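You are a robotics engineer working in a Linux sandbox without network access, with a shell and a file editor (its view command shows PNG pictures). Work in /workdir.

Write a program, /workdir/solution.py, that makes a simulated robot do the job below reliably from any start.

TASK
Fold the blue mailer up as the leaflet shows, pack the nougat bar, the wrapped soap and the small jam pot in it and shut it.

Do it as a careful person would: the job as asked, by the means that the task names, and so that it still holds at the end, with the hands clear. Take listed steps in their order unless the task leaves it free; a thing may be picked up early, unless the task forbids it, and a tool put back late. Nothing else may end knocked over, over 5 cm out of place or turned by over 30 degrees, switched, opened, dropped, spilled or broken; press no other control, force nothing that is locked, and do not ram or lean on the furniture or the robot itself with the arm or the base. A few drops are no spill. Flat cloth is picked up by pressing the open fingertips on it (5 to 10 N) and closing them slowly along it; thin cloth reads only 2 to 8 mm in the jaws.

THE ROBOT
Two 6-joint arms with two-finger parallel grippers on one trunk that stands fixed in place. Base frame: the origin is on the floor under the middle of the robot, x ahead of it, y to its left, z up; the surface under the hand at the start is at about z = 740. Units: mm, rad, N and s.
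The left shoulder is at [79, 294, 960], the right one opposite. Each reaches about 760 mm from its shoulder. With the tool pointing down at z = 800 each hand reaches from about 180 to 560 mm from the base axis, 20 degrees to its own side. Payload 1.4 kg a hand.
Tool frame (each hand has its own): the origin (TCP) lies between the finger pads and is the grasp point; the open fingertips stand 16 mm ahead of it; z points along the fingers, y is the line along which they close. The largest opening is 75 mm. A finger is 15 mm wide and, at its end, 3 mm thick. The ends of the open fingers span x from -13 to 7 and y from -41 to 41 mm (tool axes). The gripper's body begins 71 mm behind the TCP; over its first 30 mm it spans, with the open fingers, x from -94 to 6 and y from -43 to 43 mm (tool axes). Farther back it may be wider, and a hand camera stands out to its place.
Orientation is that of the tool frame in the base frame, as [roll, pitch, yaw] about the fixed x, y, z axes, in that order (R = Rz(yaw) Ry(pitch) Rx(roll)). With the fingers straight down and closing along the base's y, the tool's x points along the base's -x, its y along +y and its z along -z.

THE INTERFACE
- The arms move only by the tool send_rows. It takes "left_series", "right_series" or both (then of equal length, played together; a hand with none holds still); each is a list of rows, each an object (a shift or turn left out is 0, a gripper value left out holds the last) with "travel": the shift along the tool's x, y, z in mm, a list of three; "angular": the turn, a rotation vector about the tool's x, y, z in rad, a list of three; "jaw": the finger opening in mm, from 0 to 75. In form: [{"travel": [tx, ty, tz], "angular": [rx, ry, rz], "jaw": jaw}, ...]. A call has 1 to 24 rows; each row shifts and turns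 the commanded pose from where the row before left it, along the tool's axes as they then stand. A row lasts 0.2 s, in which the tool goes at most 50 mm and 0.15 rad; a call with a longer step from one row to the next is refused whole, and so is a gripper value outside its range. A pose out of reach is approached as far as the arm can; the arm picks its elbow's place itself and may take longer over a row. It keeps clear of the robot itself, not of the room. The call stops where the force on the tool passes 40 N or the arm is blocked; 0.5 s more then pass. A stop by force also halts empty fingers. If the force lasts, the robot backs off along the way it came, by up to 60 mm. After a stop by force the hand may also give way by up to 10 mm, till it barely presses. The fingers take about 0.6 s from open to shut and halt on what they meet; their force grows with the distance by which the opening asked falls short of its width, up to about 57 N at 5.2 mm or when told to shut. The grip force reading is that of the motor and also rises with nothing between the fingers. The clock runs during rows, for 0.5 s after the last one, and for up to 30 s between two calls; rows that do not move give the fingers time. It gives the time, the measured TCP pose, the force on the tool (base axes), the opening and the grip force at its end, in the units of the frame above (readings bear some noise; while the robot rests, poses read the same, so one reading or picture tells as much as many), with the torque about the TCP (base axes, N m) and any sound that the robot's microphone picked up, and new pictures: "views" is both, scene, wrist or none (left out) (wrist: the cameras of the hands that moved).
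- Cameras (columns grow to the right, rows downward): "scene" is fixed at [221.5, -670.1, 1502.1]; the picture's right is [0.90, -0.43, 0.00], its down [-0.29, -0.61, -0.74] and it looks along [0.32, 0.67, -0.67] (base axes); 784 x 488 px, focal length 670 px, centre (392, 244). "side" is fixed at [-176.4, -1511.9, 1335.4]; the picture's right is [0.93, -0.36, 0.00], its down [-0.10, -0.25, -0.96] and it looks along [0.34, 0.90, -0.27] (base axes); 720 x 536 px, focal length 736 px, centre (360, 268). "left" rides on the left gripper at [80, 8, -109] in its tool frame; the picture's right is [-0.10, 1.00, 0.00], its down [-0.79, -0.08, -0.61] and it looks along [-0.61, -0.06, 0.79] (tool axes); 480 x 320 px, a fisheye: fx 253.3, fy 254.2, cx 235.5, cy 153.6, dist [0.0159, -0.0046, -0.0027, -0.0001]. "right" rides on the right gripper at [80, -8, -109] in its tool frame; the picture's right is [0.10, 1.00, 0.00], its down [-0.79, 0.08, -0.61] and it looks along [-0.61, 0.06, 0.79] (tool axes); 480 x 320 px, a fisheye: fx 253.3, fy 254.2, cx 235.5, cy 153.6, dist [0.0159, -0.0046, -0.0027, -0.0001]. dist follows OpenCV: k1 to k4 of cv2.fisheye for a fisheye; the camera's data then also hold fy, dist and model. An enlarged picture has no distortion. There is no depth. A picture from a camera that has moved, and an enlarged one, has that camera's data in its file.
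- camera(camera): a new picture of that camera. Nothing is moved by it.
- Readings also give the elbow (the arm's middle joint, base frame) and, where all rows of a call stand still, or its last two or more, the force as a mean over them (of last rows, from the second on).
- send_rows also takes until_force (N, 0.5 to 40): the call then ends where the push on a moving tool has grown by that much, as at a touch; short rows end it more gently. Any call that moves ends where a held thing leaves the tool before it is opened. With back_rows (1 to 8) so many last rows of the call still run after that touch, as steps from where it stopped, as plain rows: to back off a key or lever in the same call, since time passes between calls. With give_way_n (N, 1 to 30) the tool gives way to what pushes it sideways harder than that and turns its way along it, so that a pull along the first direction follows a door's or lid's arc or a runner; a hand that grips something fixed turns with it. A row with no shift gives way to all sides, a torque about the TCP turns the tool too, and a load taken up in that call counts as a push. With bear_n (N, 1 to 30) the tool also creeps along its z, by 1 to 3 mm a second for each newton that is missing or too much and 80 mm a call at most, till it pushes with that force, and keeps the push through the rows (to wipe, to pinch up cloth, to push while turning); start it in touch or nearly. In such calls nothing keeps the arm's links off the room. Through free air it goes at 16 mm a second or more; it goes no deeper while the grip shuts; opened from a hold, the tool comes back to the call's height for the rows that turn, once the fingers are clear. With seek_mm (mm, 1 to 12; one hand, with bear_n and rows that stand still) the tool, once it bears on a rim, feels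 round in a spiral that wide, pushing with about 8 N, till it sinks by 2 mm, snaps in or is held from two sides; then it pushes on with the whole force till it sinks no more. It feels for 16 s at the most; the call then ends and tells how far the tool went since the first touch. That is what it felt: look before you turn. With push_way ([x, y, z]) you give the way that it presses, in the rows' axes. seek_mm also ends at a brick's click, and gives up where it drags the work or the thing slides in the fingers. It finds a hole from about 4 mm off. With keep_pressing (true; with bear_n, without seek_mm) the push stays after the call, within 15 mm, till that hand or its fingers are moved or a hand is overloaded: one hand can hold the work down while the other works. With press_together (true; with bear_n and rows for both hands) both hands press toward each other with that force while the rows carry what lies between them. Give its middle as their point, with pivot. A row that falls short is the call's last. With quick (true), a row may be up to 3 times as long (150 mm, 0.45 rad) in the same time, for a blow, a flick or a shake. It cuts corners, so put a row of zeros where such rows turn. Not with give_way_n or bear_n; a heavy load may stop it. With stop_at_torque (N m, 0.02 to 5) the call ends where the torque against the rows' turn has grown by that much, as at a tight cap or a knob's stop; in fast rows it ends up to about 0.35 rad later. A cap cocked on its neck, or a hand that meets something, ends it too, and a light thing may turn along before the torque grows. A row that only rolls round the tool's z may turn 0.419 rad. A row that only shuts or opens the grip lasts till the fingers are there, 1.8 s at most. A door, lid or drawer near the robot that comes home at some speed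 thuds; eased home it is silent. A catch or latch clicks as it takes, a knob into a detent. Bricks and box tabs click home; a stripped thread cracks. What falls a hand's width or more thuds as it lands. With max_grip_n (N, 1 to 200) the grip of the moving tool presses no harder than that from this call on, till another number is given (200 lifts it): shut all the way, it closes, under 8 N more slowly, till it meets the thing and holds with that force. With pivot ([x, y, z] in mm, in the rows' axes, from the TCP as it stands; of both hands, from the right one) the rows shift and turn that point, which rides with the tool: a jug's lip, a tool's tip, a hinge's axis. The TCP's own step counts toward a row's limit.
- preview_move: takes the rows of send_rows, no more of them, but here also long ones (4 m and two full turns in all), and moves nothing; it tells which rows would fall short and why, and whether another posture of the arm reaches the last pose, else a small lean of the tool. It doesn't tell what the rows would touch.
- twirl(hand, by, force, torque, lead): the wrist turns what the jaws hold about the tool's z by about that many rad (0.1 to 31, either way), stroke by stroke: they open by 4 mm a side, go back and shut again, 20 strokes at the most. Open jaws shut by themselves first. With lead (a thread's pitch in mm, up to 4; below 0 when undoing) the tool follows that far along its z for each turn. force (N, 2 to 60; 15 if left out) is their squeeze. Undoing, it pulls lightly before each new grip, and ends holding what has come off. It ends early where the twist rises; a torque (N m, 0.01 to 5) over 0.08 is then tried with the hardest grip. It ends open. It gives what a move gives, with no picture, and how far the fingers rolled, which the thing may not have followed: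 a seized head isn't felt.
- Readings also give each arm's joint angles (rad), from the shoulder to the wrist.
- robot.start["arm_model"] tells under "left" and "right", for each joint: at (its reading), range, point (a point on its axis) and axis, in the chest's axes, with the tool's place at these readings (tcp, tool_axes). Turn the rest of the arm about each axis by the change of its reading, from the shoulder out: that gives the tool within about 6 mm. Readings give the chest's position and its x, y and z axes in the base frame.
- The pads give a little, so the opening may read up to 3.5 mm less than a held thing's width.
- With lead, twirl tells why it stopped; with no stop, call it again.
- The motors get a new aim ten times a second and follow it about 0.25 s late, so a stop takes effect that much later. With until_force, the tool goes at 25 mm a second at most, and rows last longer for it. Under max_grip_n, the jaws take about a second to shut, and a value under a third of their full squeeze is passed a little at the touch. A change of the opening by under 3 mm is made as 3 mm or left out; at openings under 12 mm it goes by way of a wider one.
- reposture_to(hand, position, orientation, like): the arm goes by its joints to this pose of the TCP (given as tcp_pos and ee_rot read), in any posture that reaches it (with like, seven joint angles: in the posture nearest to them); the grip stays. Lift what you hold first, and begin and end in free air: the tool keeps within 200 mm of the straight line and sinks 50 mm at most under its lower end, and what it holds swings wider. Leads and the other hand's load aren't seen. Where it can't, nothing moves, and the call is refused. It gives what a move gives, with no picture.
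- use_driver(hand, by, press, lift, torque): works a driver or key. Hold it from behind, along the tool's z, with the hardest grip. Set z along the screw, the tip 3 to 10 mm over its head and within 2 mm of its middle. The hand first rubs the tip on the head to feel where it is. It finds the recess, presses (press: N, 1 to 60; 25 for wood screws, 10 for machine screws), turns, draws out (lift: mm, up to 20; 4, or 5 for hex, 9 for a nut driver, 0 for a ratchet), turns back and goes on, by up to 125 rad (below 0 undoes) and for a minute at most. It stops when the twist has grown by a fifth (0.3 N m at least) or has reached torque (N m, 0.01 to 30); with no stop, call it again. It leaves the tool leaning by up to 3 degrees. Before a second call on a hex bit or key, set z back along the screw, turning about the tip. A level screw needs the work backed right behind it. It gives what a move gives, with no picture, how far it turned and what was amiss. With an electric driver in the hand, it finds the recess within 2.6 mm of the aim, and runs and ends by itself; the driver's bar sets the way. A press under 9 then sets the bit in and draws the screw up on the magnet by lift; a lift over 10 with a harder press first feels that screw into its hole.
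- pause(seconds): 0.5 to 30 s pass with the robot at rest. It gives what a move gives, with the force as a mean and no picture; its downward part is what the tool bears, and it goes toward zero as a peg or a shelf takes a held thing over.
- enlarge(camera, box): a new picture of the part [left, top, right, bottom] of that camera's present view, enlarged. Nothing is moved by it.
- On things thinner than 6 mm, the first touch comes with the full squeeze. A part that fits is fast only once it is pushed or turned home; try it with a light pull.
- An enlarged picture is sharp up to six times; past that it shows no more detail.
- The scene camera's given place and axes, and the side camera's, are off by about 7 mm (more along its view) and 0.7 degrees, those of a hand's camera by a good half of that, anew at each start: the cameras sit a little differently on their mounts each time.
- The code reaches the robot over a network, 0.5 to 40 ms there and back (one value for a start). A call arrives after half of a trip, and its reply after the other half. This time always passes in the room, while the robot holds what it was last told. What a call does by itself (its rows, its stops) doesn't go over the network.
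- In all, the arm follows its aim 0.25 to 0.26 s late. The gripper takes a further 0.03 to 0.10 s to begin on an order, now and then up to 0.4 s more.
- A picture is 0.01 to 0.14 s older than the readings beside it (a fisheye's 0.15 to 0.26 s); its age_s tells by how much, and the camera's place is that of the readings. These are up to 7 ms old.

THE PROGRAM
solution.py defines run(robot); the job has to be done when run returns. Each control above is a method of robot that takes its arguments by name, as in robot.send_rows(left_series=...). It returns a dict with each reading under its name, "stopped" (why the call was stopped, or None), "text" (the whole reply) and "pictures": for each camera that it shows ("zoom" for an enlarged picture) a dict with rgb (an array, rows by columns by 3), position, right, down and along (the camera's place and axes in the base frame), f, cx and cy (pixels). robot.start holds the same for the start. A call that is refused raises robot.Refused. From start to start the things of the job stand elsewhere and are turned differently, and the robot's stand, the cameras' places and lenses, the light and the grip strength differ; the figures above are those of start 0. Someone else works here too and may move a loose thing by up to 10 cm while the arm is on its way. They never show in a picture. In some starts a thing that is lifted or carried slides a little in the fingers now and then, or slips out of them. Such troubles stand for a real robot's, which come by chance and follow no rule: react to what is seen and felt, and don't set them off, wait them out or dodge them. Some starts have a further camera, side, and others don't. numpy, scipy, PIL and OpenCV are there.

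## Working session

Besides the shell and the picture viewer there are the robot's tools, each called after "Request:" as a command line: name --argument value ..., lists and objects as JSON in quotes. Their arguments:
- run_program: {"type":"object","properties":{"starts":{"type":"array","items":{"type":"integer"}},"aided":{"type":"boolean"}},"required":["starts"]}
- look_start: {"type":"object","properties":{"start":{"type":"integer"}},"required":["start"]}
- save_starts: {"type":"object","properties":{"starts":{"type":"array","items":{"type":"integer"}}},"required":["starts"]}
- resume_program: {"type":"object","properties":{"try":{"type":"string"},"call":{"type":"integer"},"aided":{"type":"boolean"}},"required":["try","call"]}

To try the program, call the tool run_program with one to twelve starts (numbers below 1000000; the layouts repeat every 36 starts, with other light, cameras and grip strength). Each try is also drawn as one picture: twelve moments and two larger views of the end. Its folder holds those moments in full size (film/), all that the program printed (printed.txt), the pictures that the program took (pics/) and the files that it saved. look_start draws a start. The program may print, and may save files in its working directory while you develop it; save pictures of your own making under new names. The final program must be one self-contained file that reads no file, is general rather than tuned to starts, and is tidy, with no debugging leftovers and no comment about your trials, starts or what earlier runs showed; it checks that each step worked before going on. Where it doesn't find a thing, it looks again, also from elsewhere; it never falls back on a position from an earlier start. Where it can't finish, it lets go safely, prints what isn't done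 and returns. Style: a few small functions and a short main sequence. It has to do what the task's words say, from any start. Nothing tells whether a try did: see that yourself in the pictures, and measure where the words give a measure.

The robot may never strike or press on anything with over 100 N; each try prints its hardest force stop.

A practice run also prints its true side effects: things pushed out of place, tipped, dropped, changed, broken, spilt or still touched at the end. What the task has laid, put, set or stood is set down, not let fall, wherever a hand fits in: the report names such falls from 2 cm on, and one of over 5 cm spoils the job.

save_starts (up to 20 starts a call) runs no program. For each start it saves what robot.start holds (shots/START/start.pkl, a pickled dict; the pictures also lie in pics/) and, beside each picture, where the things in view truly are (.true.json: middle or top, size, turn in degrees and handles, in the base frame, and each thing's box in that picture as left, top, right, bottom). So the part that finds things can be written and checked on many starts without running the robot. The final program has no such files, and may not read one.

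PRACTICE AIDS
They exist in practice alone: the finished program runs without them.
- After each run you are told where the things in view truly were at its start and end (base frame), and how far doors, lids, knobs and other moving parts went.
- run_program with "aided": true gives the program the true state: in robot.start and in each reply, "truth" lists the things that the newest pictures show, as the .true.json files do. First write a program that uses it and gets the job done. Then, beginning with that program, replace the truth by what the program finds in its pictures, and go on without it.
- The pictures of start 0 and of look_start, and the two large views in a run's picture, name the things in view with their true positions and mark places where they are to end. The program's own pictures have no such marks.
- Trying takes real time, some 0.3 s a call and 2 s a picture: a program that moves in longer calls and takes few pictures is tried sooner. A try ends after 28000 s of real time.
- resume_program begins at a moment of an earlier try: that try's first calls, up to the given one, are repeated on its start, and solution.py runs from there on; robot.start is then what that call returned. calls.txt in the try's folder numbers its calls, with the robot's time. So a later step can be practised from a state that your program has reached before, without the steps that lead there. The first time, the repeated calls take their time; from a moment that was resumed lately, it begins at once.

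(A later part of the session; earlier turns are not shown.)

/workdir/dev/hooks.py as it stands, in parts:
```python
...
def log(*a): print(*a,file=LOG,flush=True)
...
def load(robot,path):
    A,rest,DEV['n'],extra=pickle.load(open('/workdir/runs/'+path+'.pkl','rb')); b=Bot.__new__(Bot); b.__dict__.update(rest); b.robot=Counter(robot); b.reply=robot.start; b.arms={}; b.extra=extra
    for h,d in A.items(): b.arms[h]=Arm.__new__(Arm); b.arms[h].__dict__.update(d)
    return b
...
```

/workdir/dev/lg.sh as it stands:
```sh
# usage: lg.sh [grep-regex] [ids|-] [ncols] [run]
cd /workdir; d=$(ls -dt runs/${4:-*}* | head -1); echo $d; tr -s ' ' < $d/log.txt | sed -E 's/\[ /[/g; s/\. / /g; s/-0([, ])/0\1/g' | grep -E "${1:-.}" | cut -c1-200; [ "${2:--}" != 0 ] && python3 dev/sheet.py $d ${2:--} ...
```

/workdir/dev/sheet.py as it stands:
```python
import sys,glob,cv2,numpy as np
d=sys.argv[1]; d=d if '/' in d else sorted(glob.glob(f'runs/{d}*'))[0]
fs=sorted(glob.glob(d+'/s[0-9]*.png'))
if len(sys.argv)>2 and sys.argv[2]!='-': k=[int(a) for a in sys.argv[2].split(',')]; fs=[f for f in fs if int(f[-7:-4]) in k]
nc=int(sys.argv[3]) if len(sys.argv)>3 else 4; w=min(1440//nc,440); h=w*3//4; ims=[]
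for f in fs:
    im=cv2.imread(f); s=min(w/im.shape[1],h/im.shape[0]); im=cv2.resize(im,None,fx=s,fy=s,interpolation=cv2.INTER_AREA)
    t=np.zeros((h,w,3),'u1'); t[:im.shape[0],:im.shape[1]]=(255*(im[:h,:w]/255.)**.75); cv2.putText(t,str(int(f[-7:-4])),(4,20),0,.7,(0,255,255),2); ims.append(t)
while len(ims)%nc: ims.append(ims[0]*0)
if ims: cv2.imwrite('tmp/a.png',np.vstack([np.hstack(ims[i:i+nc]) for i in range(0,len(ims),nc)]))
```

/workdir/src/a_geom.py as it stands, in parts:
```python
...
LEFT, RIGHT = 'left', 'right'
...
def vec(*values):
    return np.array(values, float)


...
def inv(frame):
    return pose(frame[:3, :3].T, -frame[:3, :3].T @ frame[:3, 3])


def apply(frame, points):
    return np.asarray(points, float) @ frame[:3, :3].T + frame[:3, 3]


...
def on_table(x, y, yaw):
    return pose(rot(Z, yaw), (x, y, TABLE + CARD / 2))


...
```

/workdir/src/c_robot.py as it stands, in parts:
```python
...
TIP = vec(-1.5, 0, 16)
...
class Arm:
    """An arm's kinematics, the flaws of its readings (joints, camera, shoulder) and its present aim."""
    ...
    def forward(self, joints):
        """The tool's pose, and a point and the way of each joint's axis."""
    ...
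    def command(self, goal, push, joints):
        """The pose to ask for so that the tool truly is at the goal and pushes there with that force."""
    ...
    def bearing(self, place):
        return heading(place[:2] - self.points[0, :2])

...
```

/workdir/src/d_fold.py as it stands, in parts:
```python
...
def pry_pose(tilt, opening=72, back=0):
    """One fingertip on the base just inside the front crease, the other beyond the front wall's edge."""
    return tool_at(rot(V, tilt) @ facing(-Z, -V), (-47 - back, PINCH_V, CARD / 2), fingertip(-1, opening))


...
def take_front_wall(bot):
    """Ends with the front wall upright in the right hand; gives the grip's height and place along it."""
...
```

```bash
cd /workdir; sh dev/lg.sh . 0 4 075_start59 | sed -n '/SAVED take_front/,$p' | head -60
```

```text
SAVED take_front_wall at call 67
68 r 77 hover_at_front to -83,-25,45 e 0,1,0 F -2,-9,0 w 71.9 | [476,-27,0] y-33 t0
 LOOK 1 r hover_at_front n=113/176 d [1 1 0 -1 -1 -0.] box 460,-26,-32.7 f=0.5(0.0) | 476,-27,0] y-33 t0
71 r 80 pry_front to -83,-25,4 e 0,0,2 F 0,1,2 w 71.9 | [476,-27,0] y-33 t0
72 r 81 pry_front to -83,-25,0 e -3,-6,-8 F 0,1,29 w 71.9 | [476,-27,0] y-33 t0
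73 r 87 pry_front to -82,-25,0 e -2,-6,-8 F 0,1,29 w 70.0 | [475,-27,0] y-33 t0
 TEXT 74 stopped in row 7 (right hand): the force on the tool passed its limit at 47 N (the readings are from after the stop); the commanded pose is now the me
74 r 89 pry_front to -79,-17,26 e 0,0,0 F -3,-6,7 w 74.6 | fw=12 [474,-28,0] y-33 t0
75 r 90 take_front_wall to -79,-17,26 e 2,-5,-5 F -3,-6,3 w 74.9 | fw=12 [477,-28,1] y-33 t0
76 r 92 hover_at_front to -83,-25,45 e 8,0,-10 F 2,8,-2 w 71.9 | fw=12 [477,-28,1] y-33 t0
 LOOK 2 r hover_at_front n=102/178 d [1 0 0 1 1 1.] box 462,-26,-32.6 f=11.7(12.4) | 477,-28,1] y-33 t0
79 r 94 pry_front to -83,-25,4 e 8,-1,-2 F 0,5,13 w 71.6 | fw=6 [477,-28,7] y-33 t6
80 r 95 pry_front to -83,-25,0 e 4,-6,-10 F 1,-1,39 w 71.6 | fw=6 [477,-28,7] y-33 t6
81 r 101 pry_front to -82,-25,0 e -8,-8,-11 F -5,1,36 w 40.6 | fw=6 [477,-28,6] y-33 t6
 TEXT 82 stopped in row 7 (right hand): the force on the tool passed its limit at 44 N (the readings are from after the stop); the commanded pose is now the me
82 r 104 pry_front to -71,-4,16 e 0,0,0 F -7,-19,14 w 10.2 | fw=6 [477,-28,7] y-33 t6
83 r 105 take_front_wall to -71,-4,16 e -16,5,6 F -4,-1,9 w 73.6 | fw=6 [478,-27,4] y-33 t4
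84 r 106 hover_at_front to -83,-25,45 e 5,-5,-12 F 2,9,-1 w 74.6 | fw=10 [490,-37,1] y-31 t0
 LOOK 3 r hover_at_front n=40/169 d [-2 -1 3 10 -5 -1.] box 467,-35,-31.8 f=-14.2(9.6) | 490,-37,1] y-31 t0
87 r 109 pry_front to -83,-25,4 e 6,-2,-5 F -1,-2,13 w 74.6 | fw=10 [490,-37,1] y-31 t0
88 r 110 pry_front to -83,-25,0 e 2,-7,-10 F 1,1,33 w 74.2 | fw=10 [490,-37,1] y-31 t0
89 r 116 pry_front to -82,-25,0 e -2,-8,-10 F -3,1,30 w 58.7 | fw=10 [487,-35,1] y-31 t0
 TEXT 90 stopped in row 7 (right hand): the force on the tool passed its limit at 67 N (the readings are from after the stop); the commanded pose is now the me
90 r 118 pry_front to -75,0,25 e 0,0,0 F 1,2,16 w 56.8 | fw=41 [483,-38,0] y-33 t0
91 r 119 take_front_wall to -75,0,25 e -5,-12,-6 F -9,-10,6 w 74.2 | fw=16 [487,-39,1] y-33 t0
92 r 120 hover_at_front to -83,-25,45 e 3,-15,-10 F 1,7,-1 w 74.6 | fw=16 [487,-40,1] y-32 t0
 LOOK 4 r hover_at_front n=79/179 d [0 4 -3 5 -6 -2.] box 469,-43,-32.5 f=5.5(15.5) | 487,-40,1] y-32 t0
95 r 123 pry_front to -83,-25,4 e 3,-16,-4 F 0,-4,10 w 74.2 | fw=16 [487,-40,1] y-32 t0
96 r 124 pry_front to -83,-25,0 e 1,-19,-6 F 1,6,29 w 74.2 | fw=16 [487,-40,1] y-32 t0
97 r 130 pry_front to -82,-25,0 e -2,-21,-6 F -5,1,28 w 61.1 | fw=16 [486,-39,1] y-32 t0
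 TEXT 98 stopped in row 7 (right hand): the force on the tool passed its limit at 80 N (the readings are from after the stop); the commanded pose is now the me
 MOVED 98 wrapped soap [621.0, 179.0, 750.0] [647.0, 200.0, 750.0]
98 r 132 pry_front to -46,38,18 e 0,0,0 F 9,-11,9 w 57.1 | fw=48 [530,-27,0] y-39 t0
99 r 133 take_front_wall to -46,38,18 e 2,-1,1 F -2,-2,-4 w 74.9 | fw=23 [531,-27,1] y-40 t0
 TEXT 100 stopped in row 3 (right hand): the force on the tool passed its limit at 40 N (the readings are from after the stop); the commanded pose is now the me
100 r 135 slide_blank to -38,12,17 e 0,0,0 F -4,-6,-6 w 74.9 | fw=23 [531,-27,1] y-40 t0
FAIL Blocked('the right hand met something')
END bar[618,273,8]y-73t0 soap[647,200,10]y67t0 pot[426,239,15]y30t0
 SNAP 5 fw=23 [531,-27,1] y-40 t0
 SNAP 6 fw=23 [531,-27,1] y-40 t0
105 l 136 let_go to -398,272,284 e 1,0,-2 F -2,-3,-3 w 74.9 | fw=23 [531,-27,1] y-40 t0
 TEXT 106 right hand out of reach, approached as far as the arm can: row 5 (row 5: joint 4 at its end (1 is at the shoulder); short by 39.0 mm and 0.0 rad) | st
106 r 139 let_go to -29,16,65 e 0,0,0 F -2,-2,-2 w 74.9 | fw=23 [531,-27,1] y-40 t0
107 l 139 let_go to -413,298,283 e -1,0,1 F -1,-2,-1 w 74.9 | fw=23 [531,-27,1] y-40 t0
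108 l 140 let_go to -393,277,205 e -1,1,1 F 2,4,2 w 74.9 | fw=23 [531,-27,1] y-40 t0
 TEXT 109 right hand out of reach, approached as far as the arm can: row 2 (row 2: joint 4 at its end (1 is at the shoulder); short by 25.0 mm and 0.0 rad)
 TEXT 110 right hand out of reach, approached as far as the arm can: row 1 (row 1: joint 4 at its end (1 is at the shoulder); short by 18.0 mm and 0.0 rad)
 TEXT 111 right hand out of reach, approached as far as the arm can: row 1 (row 1: joint 4 at its end (1 is at the shoulder); short by 35.0 mm and 0.017 rad)
111 r 143 let_go to -14,-10,156 e -7,8,-35 F -4,-6,0 w 74.9 | fw=23 [531,-27,1] y-40 t0
112 r 146 let_go to 37,-397,210 e -2,-2,4 F 1,0,-1 w 74.9 | [531,-27,1] y-40 t0
```

```bash
cd /workdir && sh dev/lg.sh . 0 4 075_start47 | sed -n '/SAVED take_front/,$p' | head -48
```

```text
SAVED take_front_wall at call 127
128 r 146 hover_at_front to -83,-25,45 e -2,0,0 F -4,-3,2 w 71.9 | [442,-174,0] y-11 t0
 LOOK 1 r hover_at_front n=106/175 d [1 0 0 0 1 1.] box 433,-175,-10.6 f=-0.8(0.0) | 442,-174,0] y-11 t0
131 r 148 pry_front to -83,-25,4 e -1,1,2 F 3,1,-2 w 71.9 | [442,-174,0] y-11 t0
132 r 149 pry_front to -83,-25,0 e -7,-1,-5 F -4,1,29 w 71.7 | [442,-174,0] y-11 t0
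133 r 155 pry_front to -82,-25,0 e -5,-1,-5 F -3,1,28 w 66.9 | [442,-174,0] y-11 t0
134 r 157 pry_front to -78,-25,19 e 6,1,-8 F -1,0,24 w 45.3 | fw=4 [442,-174,1] y-11 t0
135 r 158 pry_front to -78,-25,19 e -4,0,0 F 1,4,28 w 73.7 | fw=4 [442,-174,1] y-11 t0
136 r 159 hover_at_front to -83,-25,45 e 0,0,0 F 3,2,0 w 71.5 | fw=4 [443,-174,1] y-11 t0
 LOOK 2 r hover_at_front n=108/176 d [0 -1 0 1 1 -0.] box 434,-174,-10.4 f=5.1(4.1) | 443,-174,1] y-11 t0
139 r 162 pry_front to -83,-25,4 e 0,1,0 F -3,-3,2 w 71.5 | fw=4 [443,-174,1] y-11 t0
140 r 163 pry_front to -83,-25,0 e -6,-1,-4 F -4,1,28 w 71.3 | fw=4 [443,-174,0] y-11 t0
141 r 169 pry_front to -82,-25,0 e -5,-1,-4 F -3,1,28 w 67.8 | fw=4 [443,-174,0] y-11 t0
142 r 171 pry_front to -78,-25,19 e 6,0,-7 F 3,3,26 w 50.6 | fw=7 [443,-174,0] y-11 t0
143 r 172 pry_front to -78,-25,19 e -2,-1,-1 F 0,3,30 w 73.3 | fw=7 [443,-174,0] y-11 t0
144 r 173 hover_at_front to -83,-25,45 e 0,1,-1 F 4,3,-2 w 74.6 | fw=7 [443,-174,1] y-11 t0
 LOOK 3 r hover_at_front n=107/173 d [0 0 0 0 -1 -0.] box 434,-175,-10.5 f=8.4(7.1) | 443,-174,1] y-11 t0
147 r 176 pry_front to -83,-25,4 e 1,1,2 F -2,-1,2 w 74.6 | fw=7 [443,-174,1] y-11 t0
148 r 176 pry_front to -83,-25,0 e -6,-1,-5 F -3,2,28 w 74.4 | fw=7 [443,-174,0] y-11 t0
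149 r 182 pry_front to -82,-25,0 e -5,-1,-4 F -3,1,28 w 69.1 | fw=7 [442,-174,0] y-11 t0
 TEXT 150 stopped in row 6 (right hand): the force on the tool passed its limit at 40 N (the readings are from after the stop); the commanded pose is now the me
150 r 184 pry_front to -88,-29,13 e 0,0,0 F 2,2,3 w 63.8 | fw=8 [443,-175,1] y-11 t0
151 r 185 take_front_wall to -88,-29,13 e -4,0,2 F -2,1,6 w 74.4 | fw=8 [443,-175,1] y-11 t0
152 r 186 hover_at_front to -83,-25,45 e 5,2,-4 F 4,2,-2 w 71.7 | fw=8 [443,-175,1] y-10 t0
 LOOK 4 r hover_at_front n=108/175 d [0 0 1 0 0 0.] box 434,-175,-10.3 f=8.5(8.3) | 443,-175,1] y-10 t0
155 r 188 pry_front to -83,-25,4 e 4,2,-1 F -1,-2,9 w 71.7 | [443,-175,4] y-10 t4
156 r 189 pry_front to -83,-25,0 e -2,0,-4 F 4,2,33 w 71.3 | [443,-175,4] y-10 t4
157 r 195 pry_front to -82,-25,0 e -12,-2,-5 F -1,3,33 w 46.4 | [443,-175,4] y-10 t3
158 r 198 pry_front to -79,-25,14 e 7,2,-11 F 6,3,18 w 12.1 | [442,-175,4] y-10 t3
159 r 199 pry_front to -79,-25,14 e -15,1,7 F -3,2,28 w 73.5 | [442,-175,4] y-10 t3
160 r 200 hover_at_front to -83,-25,45 e 4,2,-5 F 3,3,-2 w 71.9 | fw=7 [452,-177,1] y-10 t0
 LOOK 5 r hover_at_front n=104/169 d [0 0 2 9 0 -0.] box 442,-177,-9.8 f=7.9(6.7) | 452,-177,1] y-10 t0
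163 r 203 pry_front to -83,-25,4 e 2,3,-3 F 0,0,3 w 71.9 | fw=7 [452,-177,1] y-10 t0
164 r 204 pry_front to -83,-25,0 e -4,1,-6 F 1,2,31 w 71.5 | fw=7 [452,-177,1] y-10 t0
165 r 210 pry_front to -82,-25,0 e -4,1,-6 F -6,1,32 w 70.0 | fw=7 [452,-177,0] y-10 t0
166 r 212 pry_front to -78,-25,20 e 0,3,-5 F 2,3,24 w 57.0 | fw=41 [455,-177,0] y-10 t0
167 r 213 pry_front to -78,-25,20 e -7,3,0 F 1,5,25 w 73.7 | fw=14 [455,-177,1] y-10 t0
168 r 215 hover_at_front to -83,-25,45 e 4,1,-4 F 4,2,-1 w 71.7 | fw=14 [455,-177,1] y-9 t0
 LOOK 6 r hover_at_front n=105/170 d [0 0 2 4 0 0.] box 446,-178,-9.3 f=14.6(14.3) | 455,-177,1] y-9 t0
171 r 217 pry_front to -83,-25,4 e 3,3,-4 F -1,0,1 w 71.7 | fw=13 [455,-177,1] y-9 t0
172 r 218 pry_front to -83,-25,0 e -3,1,-6 F -1,0,30 w 71.5 | fw=13 [455,-177,0] y-9 t0
173 r 224 pry_front to -82,-25,0 e -3,1,-7 F -4,1,30 w 69.5 | fw=13 [455,-177,0] y-9 t0
 MOVED 174 small jam pot [560.0, 26.0, 755.0] [565.0, 26.0, 755.0]
174 r 226 pry_front to -78,-25,20 e 0,3,-6 F 3,4,24 w 56.1 | fw=48 [458,-177,0] y-9 t0
175 r 227 pry_front to -78,-25,20 e -7,2,-1 F 0,2,24 w 73.7 | fw=18 [458,-177,1] y-9 t0
176 r 229 hover_at_front to -83,-25,45 e 4,2,-5 F 3,1,-2 w 71.5 | fw=17 [458,-178,1] y-9 t0
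 LOOK 7 r hover_at_front n=105/173 d [0 0 1 3 1 -0.] box 449,-178,-9.2 f=16.9(16.7) | 458,-178,1] y-9 t0
179 r 231 pry_front to -83,-25,4 e 3,3,-3 F -1,-1,2 w 71.5 | fw=16 [458,-178,1] y-9 t0
```

```bash
cd /workdir && cat > tmp/pry.py <<'E'
import glob,re,sys
for d in sorted(sum([glob.glob(f'runs/{r}_*') for r in sys.argv[1:]],[])):
    L=[l for l in open(d+'/log.txt')]
    out=[];i=0;box=''
    while i<len(L):
        l=L[i]
        if 'LOOK' in l and 'hover_at_front' in l: box=re.search(r'box (\S+)',l).group(1); f0=re.search(r'f=(\S+)\((\S+)\)',l).groups()
        if re.search(r'pry_front to \S+,4 ',l):
            P=[]
            while i<len(L) and ('pry_front' in L[i] or 'TEXT' in L[i] or 'MOVED' in L[i] or 'take_front' in L[i]): P.append(L[i]); i+=1
            stop='STOP'+re.search(r'at (\d+) N',''.join(P)).group(1) if 'limit' in ''.join(P) else ''
            P=[p for p in P if 'TEXT' not in p and 'MOVED' not in p]
            g=lambda p:(re.search(r' e (\S+) F (\S+) w (\S+)',p).groups(),(re.search(r'fw=(\S+)',p) or [0,'0'])[1])
            try: out.append(f"   {box} f{f0[1]} e{g(P[1])[0][0]} Fz{g(P[2])[0][1].split(',')[2]} w{g(P[2])[0][2]} -> {g(P[3])[1]} w{g(P[3])[0][2]} -> {g(P[4])[1]} {stop}")
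            except Exception as e: out.append('   ? '+stop)
            continue
        if 'pinch_front' in l and 'LOOK' in l: out.append('   PINCH')
        if 'slide_blank' in l and (not out or out[-1]!='   slide'): out.append('   slide')
        if 'SAVED crease' in l: break
        i+=1
    print(d[5:], ' |'.join(o[2:] for o in out[:4]))
E
python3 tmp/pry.py 063 072 075
```

```text
063_start0  354,-112,-19.0 f0.0 e-2,1,-1 Fz30 w70.6 -> 8 w31.3 -> 8  | 355,-112,-19.0 f8.5 e-3,1,-3 Fz30 w70.6 -> 46 w63.0 -> 20  | PINCH
063_start10  slide | 449,-324,-38.5 f1.2 e-1,2,-5 Fz28 w68.3 -> 38 w65.2 -> 13  | 450,-324,-38.7 f12.9 e-2,4,-4 Fz27 w65.8 -> 52 w62.2 -> 21  | PINCH
063_start14  339,-11,4.7 f0.0 e-5,-3,-4 Fz28 w68.5 -> 40 w65.7 -> 14  | 340,-11,4.5 f14.1 e-5,-3,-4 Fz26 w65.4 -> 53 w61.4 -> 22  | PINCH
063_start21  slide | 461,-193,21.6 f0.0 e-10,5,-7 Fz29 w66.3 -> 37 w63.4 -> 13  | 461,-193,21.5 f12.9 e-9,3,-7 Fz27 w65.0 -> 47 w56.1 -> 18  | 463,-193,21.5 f17.7 e-10,5,-6 Fz27 w60.9 -> 54 w54.3 -> 24 
063_start24  slide | ? STOP42 | 451,-330,12.7 f0.0 e-9,7,-5 Fz27 w65.1 -> 36 w59.5 -> 12 STOP40 | ? STOP45
063_start27  slide | 409,-193,33.7 f0.1 e-9,9,-5 Fz29 w65.9 -> 8 w41.6 -> 8  | 409,-194,33.7 f8.0 e-8,7,-5 Fz28 w66.2 -> 42 w57.0 -> 14  | 412,-192,33.7 f14.3 e-8,7,-5 Fz27 w64.0 -> 49 w55.7 -> 18 
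063_start35  419,-180,-11.5 f-0.0 e-6,-2,-4 Fz27 w66.0 -> 37 w63.1 -> 13  | 419,-179,-11.4 f12.9 e-5,-3,-5 Fz27 w65.3 -> 51 w61.2 -> 21  | PINCH
063_start9  slide | 329,-200,-33.4 f0.1 e-2,-2,-2 Fz27 w68.4 -> 36 w61.2 -> 12  | 330,-201,-33.1 f11.7 e-4,-2,-2 Fz27 w65.5 -> 48 w58.6 -> 19  | 332,-203,-32.9 f18.7 e-4,-2,-2 Fz27 w63.2 -> 55 w56.3 -> 23 
072_start10  slide | 450,-325,-38.0 f1.2 e-1,1,-4 Fz28 w69.2 -> 40 w66.1 -> 14  | 450,-325,-38.2 f14.0 e-2,2,-4 Fz30 w67.2 -> 52 w61.3 -> 22  | PINCH
072_start17  455,-269,-27.1 f0.0 e-5,0,-3 Fz28 w68.9 -> 39 w65.3 -> 14  | 455,-269,-27.0 f13.9 e-3,-0,-4 Fz29 w67.8 -> 48 w55.4 -> 16  | 460,-271,-27.0 f15.6 e-4,0,-3 Fz30 w68.2 -> 56 w62.3 -> 24  | PINCH
072_start21  slide | 460,-194,21.7 f0.0 e-10,5,-7 Fz29 w67.3 -> 36 w63.4 -> 12  | 459,-194,21.5 f12.2 e-9,3,-7 Fz26 w66.8 -> 48 w59.2 -> 21  | PINCH
072_start24  slide | 450,-331,12.6 f0.0 e-9,5,-5 Fz30 w66.5 -> 37 w62.3 -> 13  | 451,-331,12.7 f12.9 e-8,5,-6 Fz30 w65.5 -> 51 w61.2 -> 21  | PINCH
072_start27  slide | 409,-194,34.1 f0.1 e-11,7,-5 Fz28 w65.3 -> 38 w63.0 -> 14  | ? STOP40 | 409,-194,34.2 f13.9 e-7,7,-3 Fz25 w63.4 -> 49 w56.0 -> 18 
072_start35  419,-180,-11.6 f-0.0 e-6,-2,-4 Fz28 w66.1 -> 38 w63.1 -> 13  | 419,-180,-11.5 f13.2 e-5,-3,-4 Fz27 w65.5 -> 52 w61.4 -> 21  | PINCH
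072_start6  slide | 443,-166,-7.3 f0.0 e-5,-1,-4 Fz27 w67.7 -> 13 w41.8 -> 13  | 445,-166,-7.3 f12.7 e-5,1,-5 Fz28 w66.6 -> 48 w56.1 -> 20  | PINCH
072_start9  slide | 325,-191,-33.6 f0.0 e-1,-2,-3 Fz25 w68.4 -> 38 w65.0 -> 14  | 326,-193,-33.8 f13.7 e-1,-2,-2 Fz26 w67.3 -> 47 w56.3 -> 20  | PINCH
075_start44  446,-185,-5.7 f0.0 e-7,-3,-5 Fz29 w66.9 -> 5 w44.7 -> 5  | 446,-184,-5.6 f4.7 e-7,-3,-5 Fz28 w65.7 -> 37 w63.3 -> 13  | 446,-184,-5.6 f13.3 e-7,-1,-5 Fz29 w65.1 -> 52 w61.5 -> 21  | PINCH
075_start46  slide | 453,-323,-38.2 f1.0 e-3,0,-4 Fz29 w67.8 -> 34 w57.2 -> 11  | 459,-329,-38.2 f10.8 e-3,1,-5 Fz29 w66.8 -> 45 w56.4 -> 19  | slide
075_start47  433,-175,-10.6 f0.0 e-7,-1,-5 Fz28 w66.9 -> 4 w45.3 -> 4  | 434,-174,-10.4 f4.1 e-6,-1,-4 Fz28 w67.8 -> 7 w50.6 -> 7  | 434,-175,-10.5 f7.1 e-6,-1,-5 Fz28 w69.1 -> 8 w63.8 -> 8 STOP40 | 434,-175,-10.3 f8.3 e-2,-0,-4 Fz33 w46.4 -> 0 w12.1 -> 0 
075_start48  379,-134,5.1 f-0.0 e-6,-1,-4 Fz28 w69.1 -> 40 w66.0 -> 14  | 380,-133,5.1 f14.0 e-5,1,-4 Fz28 w67.0 -> 53 w62.2 -> 22  | PINCH
075_start50  339,-12,4.7 f0.0 e-1,-1,-4 Fz29 w69.6 -> 40 w66.4 -> 14  | 340,-12,4.6 f14.0 e-5,-2,-4 Fz26 w65.0 -> 51 w58.6 -> 21  | PINCH
075_start52  ? STOP40 | 423,-96,-28.4 f0.2 e-4,-7,-6 Fz30 w69.9 -> 40 w66.5 -> 15  | 422,-96,-28.6 f15.1 e-3,-8,-6 Fz30 w67.3 -> 55 w61.6 -> 23  | PINCH
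075_start55  378,-305,18.8 f0.0 e-9,8,-4 Fz32 w67.5 -> 12 w44.5 -> 10  | 384,-304,18.6 f10.0 e-9,7,-5 Fz27 w66.7 -> 44 w56.2 -> 14  | 385,-303,18.6 f14.4 e-10,9,-4 Fz27 w62.8 -> 50 w55.8 -> 17  | PINCH
075_start58  389,-158,32.5 f0.0 e-10,6,-5 Fz29 w66.2 -> 7 w42.6 -> 7  | 389,-160,32.2 f7.2 e-9,5,-5 Fz26 w67.3 -> 45 w63.8 -> 17  | PINCH
075_start59  460,-26,-32.7 f0.0 e-3,-6,-8 Fz29 w70.0 -> 12 w74.6 -> 12 STOP47 | 462,-26,-32.6 f12.4 e4,-6,-10 Fz36 w40.6 -> 6 w10.2 -> 6 STOP44 | 467,-35,-31.8 f9.6 e2,-7,-10 Fz30 w58.7 -> 41 w56.8 -> 16 STOP67 | 469,-43,-32.5 f15.5 e1,-19,-6 Fz28 w61.1 -> 48 w57.1 -> 23 STOP80
075_start60  slide | 450,-330,11.6 f0.0 e-7,5,-6 Fz29 w66.3 -> 9 w56.7 -> 9 STOP40 | ? STOP40 | 452,-329,11.6 f9.6 e-9,4,-5 Fz31 w63.2 -> 43 w57.7 -> 16 
075_start65  slide | 474,-262,4.1 f0.0 e-6,2,-6 Fz28 w67.0 -> 38 w64.3 -> 14  | 473,-261,4.0 f13.8 e-8,1,-6 Fz29 w63.2 -> 52 w60.1 -> 22  | PINCH
075_start71  418,-180,-11.3 f-0.0 e-5,-3,-4 Fz27 w67.9 -> 38 w63.5 -> 13  | 419,-179,-11.2 f13.1 e-7,-1,-4 Fz26 w62.8 -> 50 w59.3 -> 20  | PINCH
```

```bash
cd /workdir && cat tmp/s2.py | head -30; cat > tmp/p2.py <<'E'
import glob,pickle,re
exec(''.join(open(f).read() for f in sorted(glob.glob('src/[a-g]_*.py'))))
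np.set_printoptions(precision=2,suppress=True,linewidth=200)
def arms(path):
    A,rest,n,extra=pickle.load(open(path,'rb')); out={}
    for h,d in A.items(): out[h]=Arm.__new__(Arm); out[h].__dict__.update(d)
    return out
for run,box,note in [('063_start24',(451,-330,12.7),'STOP'),('072_start24',(450,-331,12.6),''),('072_start27',(409,-194,34.1),'stop0'),('075_start47',(434,-175,-10.5),'STOP'),('075_start52',(423,-96,-28),'stop0'),('075_start59',(460,-26,-32.7),'STOP47'),('075_start59',(469,-43,-32.5),'STOP80'),('075_start60',(450,-330,11.6),'STOP'),('075_start65',(474,-262,4.1),''),('072_start21',(460,-194,21.7),''),('075_start48',(379,-134,5),''),('075_start50',(339,-12,4.7),''),('072_start17',(455,-269,-27),''),('075_start44',(446,-185,-5.7),''),('075_start71',(418,-180,-11.3),'')]:
    arm=arms(f'runs/{run}/take_front_wall.pkl')[RIGHT]; B=on_table(*box)
    j=vec(-np.radians(arm.bearing(B[:3,3])),1,1.2,.5,1.57,0); o=[]
    for t in -2,15,32:
        _,j,miss=arm.command(B@pry_pose(t),np.zeros(3),j)
        tool,P,A=arm.forward(j); J=np.vstack([np.cross(A,apply(tool,TIP)-P).T/1000,A.T]); K=np.linalg.inv(J.T)[:3]
        o.append(f'{j[1:5]} amp{norm(K[:,:3],2):.1f}')
    print(run,note,*o)
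print(arm.limits.T)
E
python3 tmp/p2.py; sh dev/lg.sh . 0 4 075_start60 | sed -n '/SAVED take_front/,$p' | grep -E "LOOK|TEXT|slide|pinch|FAIL" | cut -c1-130| head -30; grep -E "cal " runs/075_start47/log.txt | tr '\n' ' '
```

```text
exec(open('/workdir/dev/dry.py').read())
import time
for i in range(36):
    b=fresh(i); b0=b.box; t=time.time(); p=handier_place(b,b.box[0,3]-75)
    if p is None: continue
    def clr(B):
        P=apply(B,EDGE_PLACE)[:,:2]; out=[]
        for g,n in zip(GOODS,('nougat bar','wrapped soap','small jam pot')):
            F=pose(rot(Z,LAY[i][n][1]),(*LAY[i][n][0][:2],0)); Q=abs(apply(inv(F),np.c_[P,0*P[:,0]])[:,:2])-(g.length/2,g.width/2); out.append(norm(np.maximum(Q,0),axis=1).min())
        return round(min(out))
    slide_blank(b,p); g=apply(inv(p)@b.arms[RIGHT].goal,TIP); refind_blank(b)
    print(i,b0[:2,3].round(0),round(heading(b0[:,0])),'->',(p-b0)[:2,3].round(0),round(heading(p[:,0])-heading(b0[:,0])),'ease',round(b.arms[RIGHT].ease([p@pry_pose(t) for t in(-14,34)]),2),'clr',[clr(blend(b0,p,k)) for k in(0,.3,.6,1)],'spot',g.round(0),bad(.1),round(time.time()-t))
063_start24 STOP [0.5  2.19 0.43 1.53] amp5.5 [0.69 1.83 0.89 1.61] amp6.2 [0.97 1.4  1.35 1.67] amp7.9
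072_start24  [0.5  2.2  0.43 1.53] amp5.5 [0.69 1.83 0.89 1.61] amp6.1 [0.96 1.4  1.34 1.67] amp7.9
072_start27 stop0 [0.41 2.36 0.35 1.55] amp5.4 [0.59 2.01 0.79 1.63] amp5.7 [0.85 1.63 1.22 1.68] amp6.8
075_start47 STOP [0.58 2.04 0.49 1.61] amp5.7 [0.75 1.71 0.9  1.44] amp6.5 [1.01 1.29 1.34 1.32] amp8.6
075_start52 stop0 [0.75 1.72 0.67 1.62] amp6.5 [0.85 1.52 0.91 1.35] amp7.3 [1.04 1.22 1.24 1.13] amp9.2
075_start59 STOP47 [1.01 1.22 0.84 1.59] amp9.2 [1.09 1.03 1.03 1.3 ] amp11.3 [1.32 0.63 1.36 1.05] amp22.5
075_start59 STOP80 [0.98 1.26 0.81 1.59] amp8.9 [1.08 1.06 1.02 1.31] amp10.9 [1.32 0.63 1.39 1.06] amp22.4
075_start60 STOP [0.49 2.22 0.41 1.53] amp5.4 [0.68 1.85 0.88 1.61] amp6.1 [0.95 1.42 1.33 1.66] amp7.8
075_start65  [0.53 2.14 0.44 1.58] amp5.5 [0.73 1.75 0.92 1.56] amp6.4 [1.02 1.28 1.41 1.55] amp8.7
072_start21  [0.52 2.14 0.41 1.54] amp5.5 [0.73 1.75 0.89 1.57] amp6.4 [1.02 1.29 1.37 1.59] amp8.7
075_start48  [0.47 2.25 0.41 1.59] amp5.4 [0.64 1.92 0.83 1.45] amp5.9 [0.89 1.55 1.24 1.36] amp7.2
075_start50  [0.64 1.92 0.59 1.61] amp5.9 [0.78 1.64 0.94 1.39] amp6.8 [1.02 1.26 1.34 1.22] amp8.9
072_start17  [0.58 2.04 0.53 1.64] amp5.7 [0.75 1.73 0.92 1.46] amp6.5 [1.   1.33 1.35 1.33] amp8.4
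075_start44  [0.56 2.08 0.44 1.58] amp5.6 [0.74 1.72 0.88 1.44] amp6.5 [1.01 1.28 1.33 1.35] amp8.7
075_start71  [0.51 2.16 0.41 1.6 ] amp5.5 [0.67 1.86 0.79 1.42] amp6.1 [0.9  1.5  1.2  1.29] amp7.4
[[-2.58 -1.54  0.42 -1.54  0.03 -2.06]
 [ 3.02  2.06  3.05  1.54  3.11  2.06]]
68 r 78 slide_blank to 0,-190,6 e -2,1,-2 F 0,-1,3 w 55.9 | [468,-321,1] y19 t0
69 r 79 slide_blank to 0,-190,1 e -3,2,0 F 0,0,18 w 55.9 | [468,-321,1] y19 t0
70 r 81 slide_blank to 0,-190,1 e 12,-10,0 F 6,0,13 w 55.6 | [458,-328,1] y14 t0
71 r 83 slide_blank to 0,-190,51 e -1,0,-2 F 1,0,-2 w 55.9 | [454,-326,1] y12 t0
 LOOK 1 r refind_blank n=213/243 d [0 -1 1 0 1 0.] box 450,-329,11.8 f=-1.9(0.0) | 454,-326,1] y12 t0
 LOOK 2 r hover_at_front n=112/180 d [0 0 -1 0 -1 -0.] box 450,-330,11.6 f=0.6(0.0) | 454,-326,1] y12 t0
 TEXT 83 stopped in row 7 (right hand): the force on the tool passed its limit at 40 N (the readings are from after the stop); the
 LOOK 3 r hover_at_front n=110/180 d [0 0 -1 2 0 0.] box 452,-329,11.5 f=9.1(9.3) | 456,-326,1] y12 t0
 TEXT 90 stopped in row 3 (right hand): the force on the tool passed its limit at 40 N (the readings are from after the stop); the
 LOOK 4 r hover_at_front n=99/172 d [0 0 1 0 0 -0.] box 452,-329,11.6 f=11.3(9.6) | 456,-326,1] y12 t0
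 LOOK 5 r hover_at_front n=93/170 d [0 0 0 2 -1 0.] box 453,-330,11.5 f=17.1(16.2) | 458,-326,1] y12 t0
103 r 134 pinch_front to -100,-25,6 e -4,2,-3 F -5,5,23 w 37.7 | fw=12 [457,-326,1] y12 t0
104 r 135 pinch_front to -95,-25,5 e -10,2,-4 F -8,7,28 w 37.4 | fw=11 [457,-326,1] y12 t0
105 r 136 pinch_front to -97,-25,7 e -12,2,-6 F -3,5,17 w 27.0 | fw=8 [450,-328,2] y11 t1
106 r 138 pinch_front to -97,-25,16 e -11,4,-9 F -2,0,2 w 21.1 | fw=11 [453,-328,1] y10 t0
107 r 140 pinch_front to -67,-25,43 e -10,3,-9 F -3,0,2 w 7.0 | fw=38 [478,-324,2] y11 t1
108 r 141 pinch_front to -58,-25,46 e -7,2,-7 F -6,0,5 w 6.8 | fw=50 [483,-324,0] y11 t0
109 r 142 pinch_front to -58,-25,46 e -5,0,-7 F 0,0,-1 w 49.9 | fw=21 [485,-323,1] y11 t0
 LOOK 6 r hover_at_front n=85/154 d [-1 0 -3 29 -1 -0.] box 482,-325,10.6 f=17.3(20.9) | 485,-323,1] y11 t0
 LOOK 7 r refind_blank n=205/242 d [0 0 0 0 -2 0.] box 481,-326,10.6 f=18.0(20.9) | 485,-323,1] y11 t0
118 r 154 slide_blank to 0,-190,6 e -5,2,-4 F 0,0,11 w 55.6 | fw=21 [485,-323,1] y11 t0
119 r 155 slide_blank to 0,-190,1 e -7,4,-3 F -4,3,28 w 55.6 | fw=21 [485,-323,1] y11 t0
120 r 157 slide_blank to 0,-190,1 e 22,-5,-3 F 8,3,19 w 55.1 | fw=21 [484,-324,1] y11 t0
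121 r 158 slide_blank to 0,-190,51 e -2,2,-10 F -1,0,-2 w 55.9 | fw=21 [478,-324,1] y8 t0
 LOOK 8 r refind_blank n=232/273 d [0 0 3 -1 -1 0.] box 474,-327,8.3 f=19.5(20.9) | 478,-324,1] y8 t0
 LOOK 9 r hover_at_front n=97/171 d [0 0 -1 0 -1 -0.] box 473,-328,8.1 f=20.4(20.9) | 478,-324,1] y8 t0
130 r 169 pinch_front to -97,-25,7 e -4,0,-3 F -4,2,10 w 39.8 | fw=15 [478,-324,1] y8 t0
131 r 170 pinch_front to -92,-25,5 e -9,1,-3 F -7,4,19 w 39.8 | fw=13 [478,-324,1] y8 t0
132 r 172 pinch_front to -94,-25,7 e -11,1,-6 F -7,4,18 w 30.7 | fw=10 [471,-326,1] y8 t1
133 r 173 pinch_front to -93,-25,16 e -11,2,-8 F -2,1,4 w 23.9 | fw=16 [474,-326,1] y7 t0
  cal 2 0.2   cal 3 0.3   cal 4 0.6   cal 5 1.0   cal 6 1.2   cal 7 1.4   cal 8 1.5   cal 9 1.7   cal 10 1.7   cal 11 1.7   cal 12 1.7   cal 13 1.7   cal 14 1.8   cal 15 10.0   cal 2 0.1   cal 3 1.0   cal 4 1.2   cal 5 1.4   cal 6 1.6   cal 7 1.8   cal 8 1.9   cal 9 2.2   cal 10 2.2   cal 11 2.2   cal 12 2.2   cal 13 2.2   cal 14 2.2   cal 15 6.2   cal 16 6.6 
```

```bash
cd /workdir && for k in 48 50; do echo == $k; sh dev/lg.sh . 0 4 075_start$k | sed -n '/SAVED right_back_wall/,/FAIL/p' | grep -vE "raise_side to|SAVED" | cut -c1-150 | head -34; done
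```

```text
== 48
164 r 252 right_back_wall to -24,-105,87 e 1,1,0 F 3,1,0 w 30.0 | liw=120 lwt=59 fw=90 bw=82 [402,-177,1] y-10 t0
 LOOK 10 r right_back_wall n=169/339 d [-1 0 2 -1 -1 1.] box 397,-180,-10.4 f=88.4(89.9) b=80.9(81.5) l=0.7(?) rbe=87.0(88.6) | 402,-177,1] y-10 t0
167 r 255 right_back_wall to 25,-90,31 e -1,0,0 F 1,2,-1 w 30.0 | liw=120 lwt=59 fw=90 [402,-177,0] y-10 t0
168 r 256 right_back_wall to 25,-90,31 e -1,0,0 F -2,0,4 w 2.2 | liw=120 lwt=59 fw=90 [402,-177,0] y-10 t0
169 l 257 right_back_wall to -6,95,15 e 5,-1,4 F -5,4,4 w 8.8 | liw=120 lwt=60 fw=90 [402,-177,1] y-10 t0
170 r 259 right_back_wall to 21,-90,27 e 0,1,-1 F -4,-1,19 w 2.2 | liw=120 lwt=60 fw=90 [402,-177,0] y-10 t0
171 l 260 right_back_wall to -6,95,15 e 6,-1,4 F -4,3,3 w 8.2 | liw=120 lwt=60 fw=90 [402,-177,1] y-10 t0
172 r 262 right_back_wall to 6,-90,72 e -1,-1,-1 F 0,0,-4 w 30.1 | liw=120 lwt=60 fw=90 [402,-177,1] y-10 t0
173 r 262 right_back_wall to -24,-105,87 e 1,0,-1 F 3,3,-1 w 30.1 | liw=120 lwt=60 fw=90 bw=85 [402,-177,1] y-10 t0
 LOOK 11 r right_back_wall n=171/338 d [0 0 0 1 -1 0.] box 397,-181,-10.5 f=88.1(89.8) b=84.4(84.6) l=0.1(?) rbe=87.0(88.6) | 402,-177,1] y-10 t0
176 r 266 right_back_wall to 23,-90,29 e -1,-1,-1 F -2,-1,2 w 30.1 | liw=120 lwt=60 fw=90 [402,-177,1] y-10 t0
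177 r 267 right_back_wall to 23,-90,29 e 0,0,-1 F 0,0,3 w 2.2 | liw=120 lwt=60 fw=90 [402,-177,0] y-10 t0
178 l 268 right_back_wall to -7,96,15 e 6,-2,4 F -4,2,3 w 8.8 | liw=120 lwt=60 fw=90 [402,-177,0] y-10 t0
179 r 269 right_back_wall to 21,-90,27 e -4,0,-5 F -7,-1,22 w 2.2 | liw=119 lwt=60 fw=90 [402,-177,1] y-10 t0
180 l 271 right_back_wall to -7,96,15 e 5,-2,4 F 1,-2,3 w 8.2 | liw=119 lwt=60 fw=90 [402,-177,0] y-10 t0
181 r 272 right_back_wall to 6,-90,72 e 0,0,-2 F 0,0,-3 w 30.1 | liw=119 lwt=60 fw=90 [402,-177,1] y-10 t0
182 r 273 right_back_wall to -24,-105,87 e 2,1,-4 F 3,2,-2 w 30.1 | liw=119 lwt=60 fw=90 [402,-177,1] y-10 t0
 LOOK 12 r right_back_wall n=170/322 d [0 0 0 0 0 0.] box 398,-182,-10.5 f=88.0(89.7) b=87.0(?) l=0.3(?) rbe=87.0(88.6) | 402,-177,1] y-10 t0
185 r 276 right_back_wall to -24,-180,97 e 2,2,-1 F 1,1,-3 w 30.1 | liw=119 lwt=60 fw=90 bw=87 [402,-177,1] y-10 t0
 TEXT 195 stopped in row 6 (right hand): the held thing left the tool; the commanded pose is now the measured one
197 r 294 squeeze_side to -8,-90,13 e 2,1,1 F 2,2,-2 w 11.2 | liw=119 riw=109 lwt=60 rwt=69 fw=89 [401,-177,1] y-10 t0
198 r 296 squeeze_side to -8,-90,14 e 2,1,0 F 5,3,0 w 8.5 | liw=119 riw=110 lwt=60 rwt=71 fw=89 [401,-177,1] y-10 t0
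199 r 299 press_tabs to 24,-90,26 e 1,2,0 F 2,0,-1 w 12.6 | liw=119 riw=109 rwt=69 lwt=60 [401,-177,1] y-10 t0
200 r 300 press_tabs to 24,-90,14 e 0,1,1 F 0,1,2 w 12.6 | liw=119 riw=109 lwt=60 rwt=69 fw=89 [401,-177,1] y-10 t0
201 r 302 press_tabs to 24,-90,10 e 0,0,2 F -3,-1,9 w 12.6 | liw=119 riw=109 lwt=60 rwt=69 fw=89 [401,-177,0] y-10 t0
202 r 303 press_tabs to 24,-90,6 e 5,1,7 F -12,-4,24 w 12.8 | liw=119 riw=109 lwt=60 rwt=70 bw=87 [403,-177,0] y-9 t0
203 r 310 press_tabs to 24,-90,5 e 6,2,8 F -16,-4,31 w 10.7 | liw=119 riw=110 lwt=60 rwt=69 bw=87 [403,-177,0] y-9 t0
204 r 311 press_tabs to 24,-90,26 e -1,1,-1 F 1,0,-3 w 13.7 | riw=109 liw=119 rwt=69 lwt=60 [403,-177,1] y-10 t0
205 r 312 press_tabs to 24,-90,14 e -1,1,0 F -1,0,2 w 13.8 | liw=119 riw=109 lwt=60 rwt=69 fw=89 [403,-177,1] y-10 t0
206 r 314 press_tabs to 24,-90,10 e 0,1,3 F -3,-1,8 w 13.8 | liw=119 riw=109 lwt=60 rwt=70 fw=89 [403,-177,0] y-10 t0
207 r 315 press_tabs to 24,-90,6 e 3,3,6 F -15,-7,32 w 12.4 | liw=119 riw=110 lwt=60 rwt=69 fw=89 [405,-177,0] y-9 t0
208 r 316 press_tabs to 24,-90,26 e -2,1,-1 F 0,0,-3 w 14.2 | riw=110 liw=119 rwt=69 lwt=60 [404,-177,1] y-9 t0
209 r 317 press_tabs to 24,-90,14 e -1,2,0 F -1,1,4 w 11.2 | riw=110 liw=119 lwt=60 rwt=69 fw=89 [404,-177,1] y-9 t0
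210 r 319 press_tabs to 24,-90,10 e 0,2,2 F -6,-3,12 w 11.3 | liw=120 riw=110 lwt=60 rwt=69 fw=89 [404,-177,0] y-9 t0
== 50
166 r 252 right_back_wall to -24,-105,87 e 0,1,0 F 1,2,1 w 29.9 | liw=121 lwt=59 fw=81 bw=82 [397,-178,0] y-10 t0
 LOOK 10 r right_back_wall n=190/368 d [0 -1 4 1 -2 1.] box 397,-181,-9.5 f=81.9(81.4) b=79.4(81.5) l=0.8(?) rbe=87.0(88.9) | 397,-178,0] y-10 t0
169 r 255 right_back_wall to 25,-90,32 e -1,-1,1 F -2,0,2 w 29.9 | liw=121 lwt=59 bw=82 [397,-178,0] y-10 t0
170 r 256 right_back_wall to 25,-90,32 e -1,-1,1 F 2,1,0 w 2.0 | liw=121 lwt=59 bw=82 [397,-178,0] y-10 t0
171 l 257 right_back_wall to -5,96,15 e 5,-2,4 F -5,3,7 w 8.7 | liw=120 lwt=60 bw=82 [397,-178,0] y-10 t0
172 r 259 right_back_wall to 21,-90,27 e 1,1,1 F -5,-1,22 w 2.0 | liw=120 lwt=60 bw=84 [397,-178,0] y-10 t0
173 l 260 right_back_wall to -5,96,15 e 5,-2,4 F -4,3,6 w 8.1 | liw=119 lwt=60 bw=84 [397,-178,1] y-10 t0
174 r 262 right_back_wall to 6,-90,72 e 1,-1,-1 F 3,1,-2 w 30.2 | liw=120 lwt=60 fw=82 [398,-179,0] y-10 t0
175 r 262 right_back_wall to -24,-105,87 e 1,1,-1 F 3,1,-1 w 30.2 | liw=120 lwt=60 fw=82 bw=84 [398,-179,0] y-10 t0
 LOOK 11 r right_back_wall n=194/360 d [0 2 -1 2 0 0.] box 398,-181,-9.8 f=80.2(81.5) b=83.1(84.3) l=0.8(?) rbe=87.0(88.9) | 398,-179,0] y-10 t0
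178 r 266 right_back_wall to 23,-90,30 e 0,1,0 F -2,1,1 w 30.2 | liw=120 lwt=60 bw=84 [398,-179,0] y-10 t0
179 r 267 right_back_wall to 23,-90,30 e 1,0,1 F 1,0,0 w 2.0 | liw=120 lwt=60 bw=84 [398,-179,1] y-10 t0
180 l 268 right_back_wall to -7,97,15 e 5,-2,4 F 1,-2,7 w 8.7 | liw=119 lwt=60 bw=84 [398,-179,1] y-10 t0
181 r 269 right_back_wall to 21,-90,27 e -2,1,-1 F -6,-2,21 w 2.0 | liw=119 lwt=60 bw=87 [398,-179,0] y-10 t0
182 l 270 right_back_wall to -7,97,15 e 5,-2,4 F -2,0,5 w 8.1 | liw=119 lwt=60 bw=87 [398,-179,1] y-10 t0
183 r 272 right_back_wall to 6,-90,72 e -1,-1,1 F 1,0,-3 w 30.2 | liw=119 lwt=60 fw=82 [398,-179,0] y-10 t0
184 r 273 right_back_wall to -24,-105,87 e 1,1,1 F 4,1,-1 w 30.2 | liw=119 lwt=60 fw=82 [398,-179,1] y-10 t0
 LOOK 12 r right_back_wall n=182/350 d [0 0 0 1 0 -0.] box 399,-182,-9.8 f=80.3(81.5) b=86.4(?) l=-0.2(?) rbe=87.0(88.9) | 398,-179,0] y-10 t0
187 r 275 right_back_wall to -24,-180,97 e 1,-2,2 F 1,0,1 w 30.2 | liw=119 lwt=60 fw=82 bw=87 [398,-179,0] y-10 t0
197 r 293 squeeze_side to -8,-90,13 e 3,1,1 F 4,2,-5 w 9.0 | liw=119 riw=117 lwt=61 rwt=63 fw=82 [398,-178,1] y-10 t0
198 r 295 squeeze_side to -8,-90,14 e 3,1,-1 F 0,-1,0 w 8.4 | liw=119 riw=117 lwt=61 rwt=63 fw=82 [398,-178,1] y-10 t0
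199 r 298 press_tabs to 24,-90,26 e 2,3,2 F 0,0,1 w 11.3 | liw=119 riw=120 rwt=56 lwt=60 [401,-178,1] y-8 t0
200 r 300 press_tabs to 24,-90,14 e 4,2,4 F -1,0,4 w 11.3 | liw=119 riw=120 lwt=60 rwt=58 bw=87 [401,-178,0] y-8 t0
201 r 301 press_tabs to 24,-90,10 e 4,2,4 F -3,-1,10 w 11.3 | liw=119 riw=117 lwt=60 rwt=60 bw=87 [401,-178,0] y-8 t0
202 r 303 press_tabs to 24,-90,6 e 8,2,8 F -13,-4,24 w 11.3 | liw=119 riw=111 lwt=60 rwt=67 bw=87 [403,-178,0] y-8 t0
203 r 304 press_tabs to 24,-90,5 e 8,1,9 F -14,-3,31 w 9.0 | liw=119 riw=110 lwt=60 rwt=70 bw=87 [403,-178,0] y-8 t0
204 r 306 press_tabs to 24,-90,26 e 0,3,0 F 0,1,-3 w 14.2 | riw=112 liw=119 rwt=62 lwt=61 [402,-178,1] y-8 t0
205 r 307 press_tabs to 24,-90,14 e 2,2,1 F -1,1,4 w 11.6 | liw=119 riw=116 lwt=60 rwt=61 bw=87 [402,-178,0] y-8 t0
206 r 308 press_tabs to 24,-90,10 e 3,2,3 F -7,0,17 w 11.3 | liw=119 riw=109 lwt=60 rwt=68 bw=87 [402,-178,0] y-8 t0
207 r 310 press_tabs to 24,-90,9 e 4,1,4 F -15,-2,26 w 9.0 | liw=119 riw=110 lwt=60 rwt=70 bw=87 [402,-178,0] y-8 t0
208 r 312 press_tabs to 24,-90,8 e 3,1,4 F -15,-2,32 w 9.0 | liw=119 riw=109 lwt=60 rwt=72 bw=87 [403,-178,0] y-8 t0
209 r 313 press_tabs to 24,-90,26 e 0,3,-2 F 0,1,-4 w 14.2 | riw=110 liw=119 rwt=64 lwt=61 [403,-178,1] y-8 t0
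210 r 314 press_tabs to 24,-90,14 e 3,2,2 F 0,1,4 w 11.3 | liw=119 riw=114 lwt=60 rwt=64 bw=87 [403,-178,0] y-8 t0
211 r 316 press_tabs to 24,-90,10 e 3,2,3 F -6,-2,13 w 11.3 | liw=119 riw=109 lwt=60 rwt=70 bw=87 [403,-178,0] y-8 t0
```

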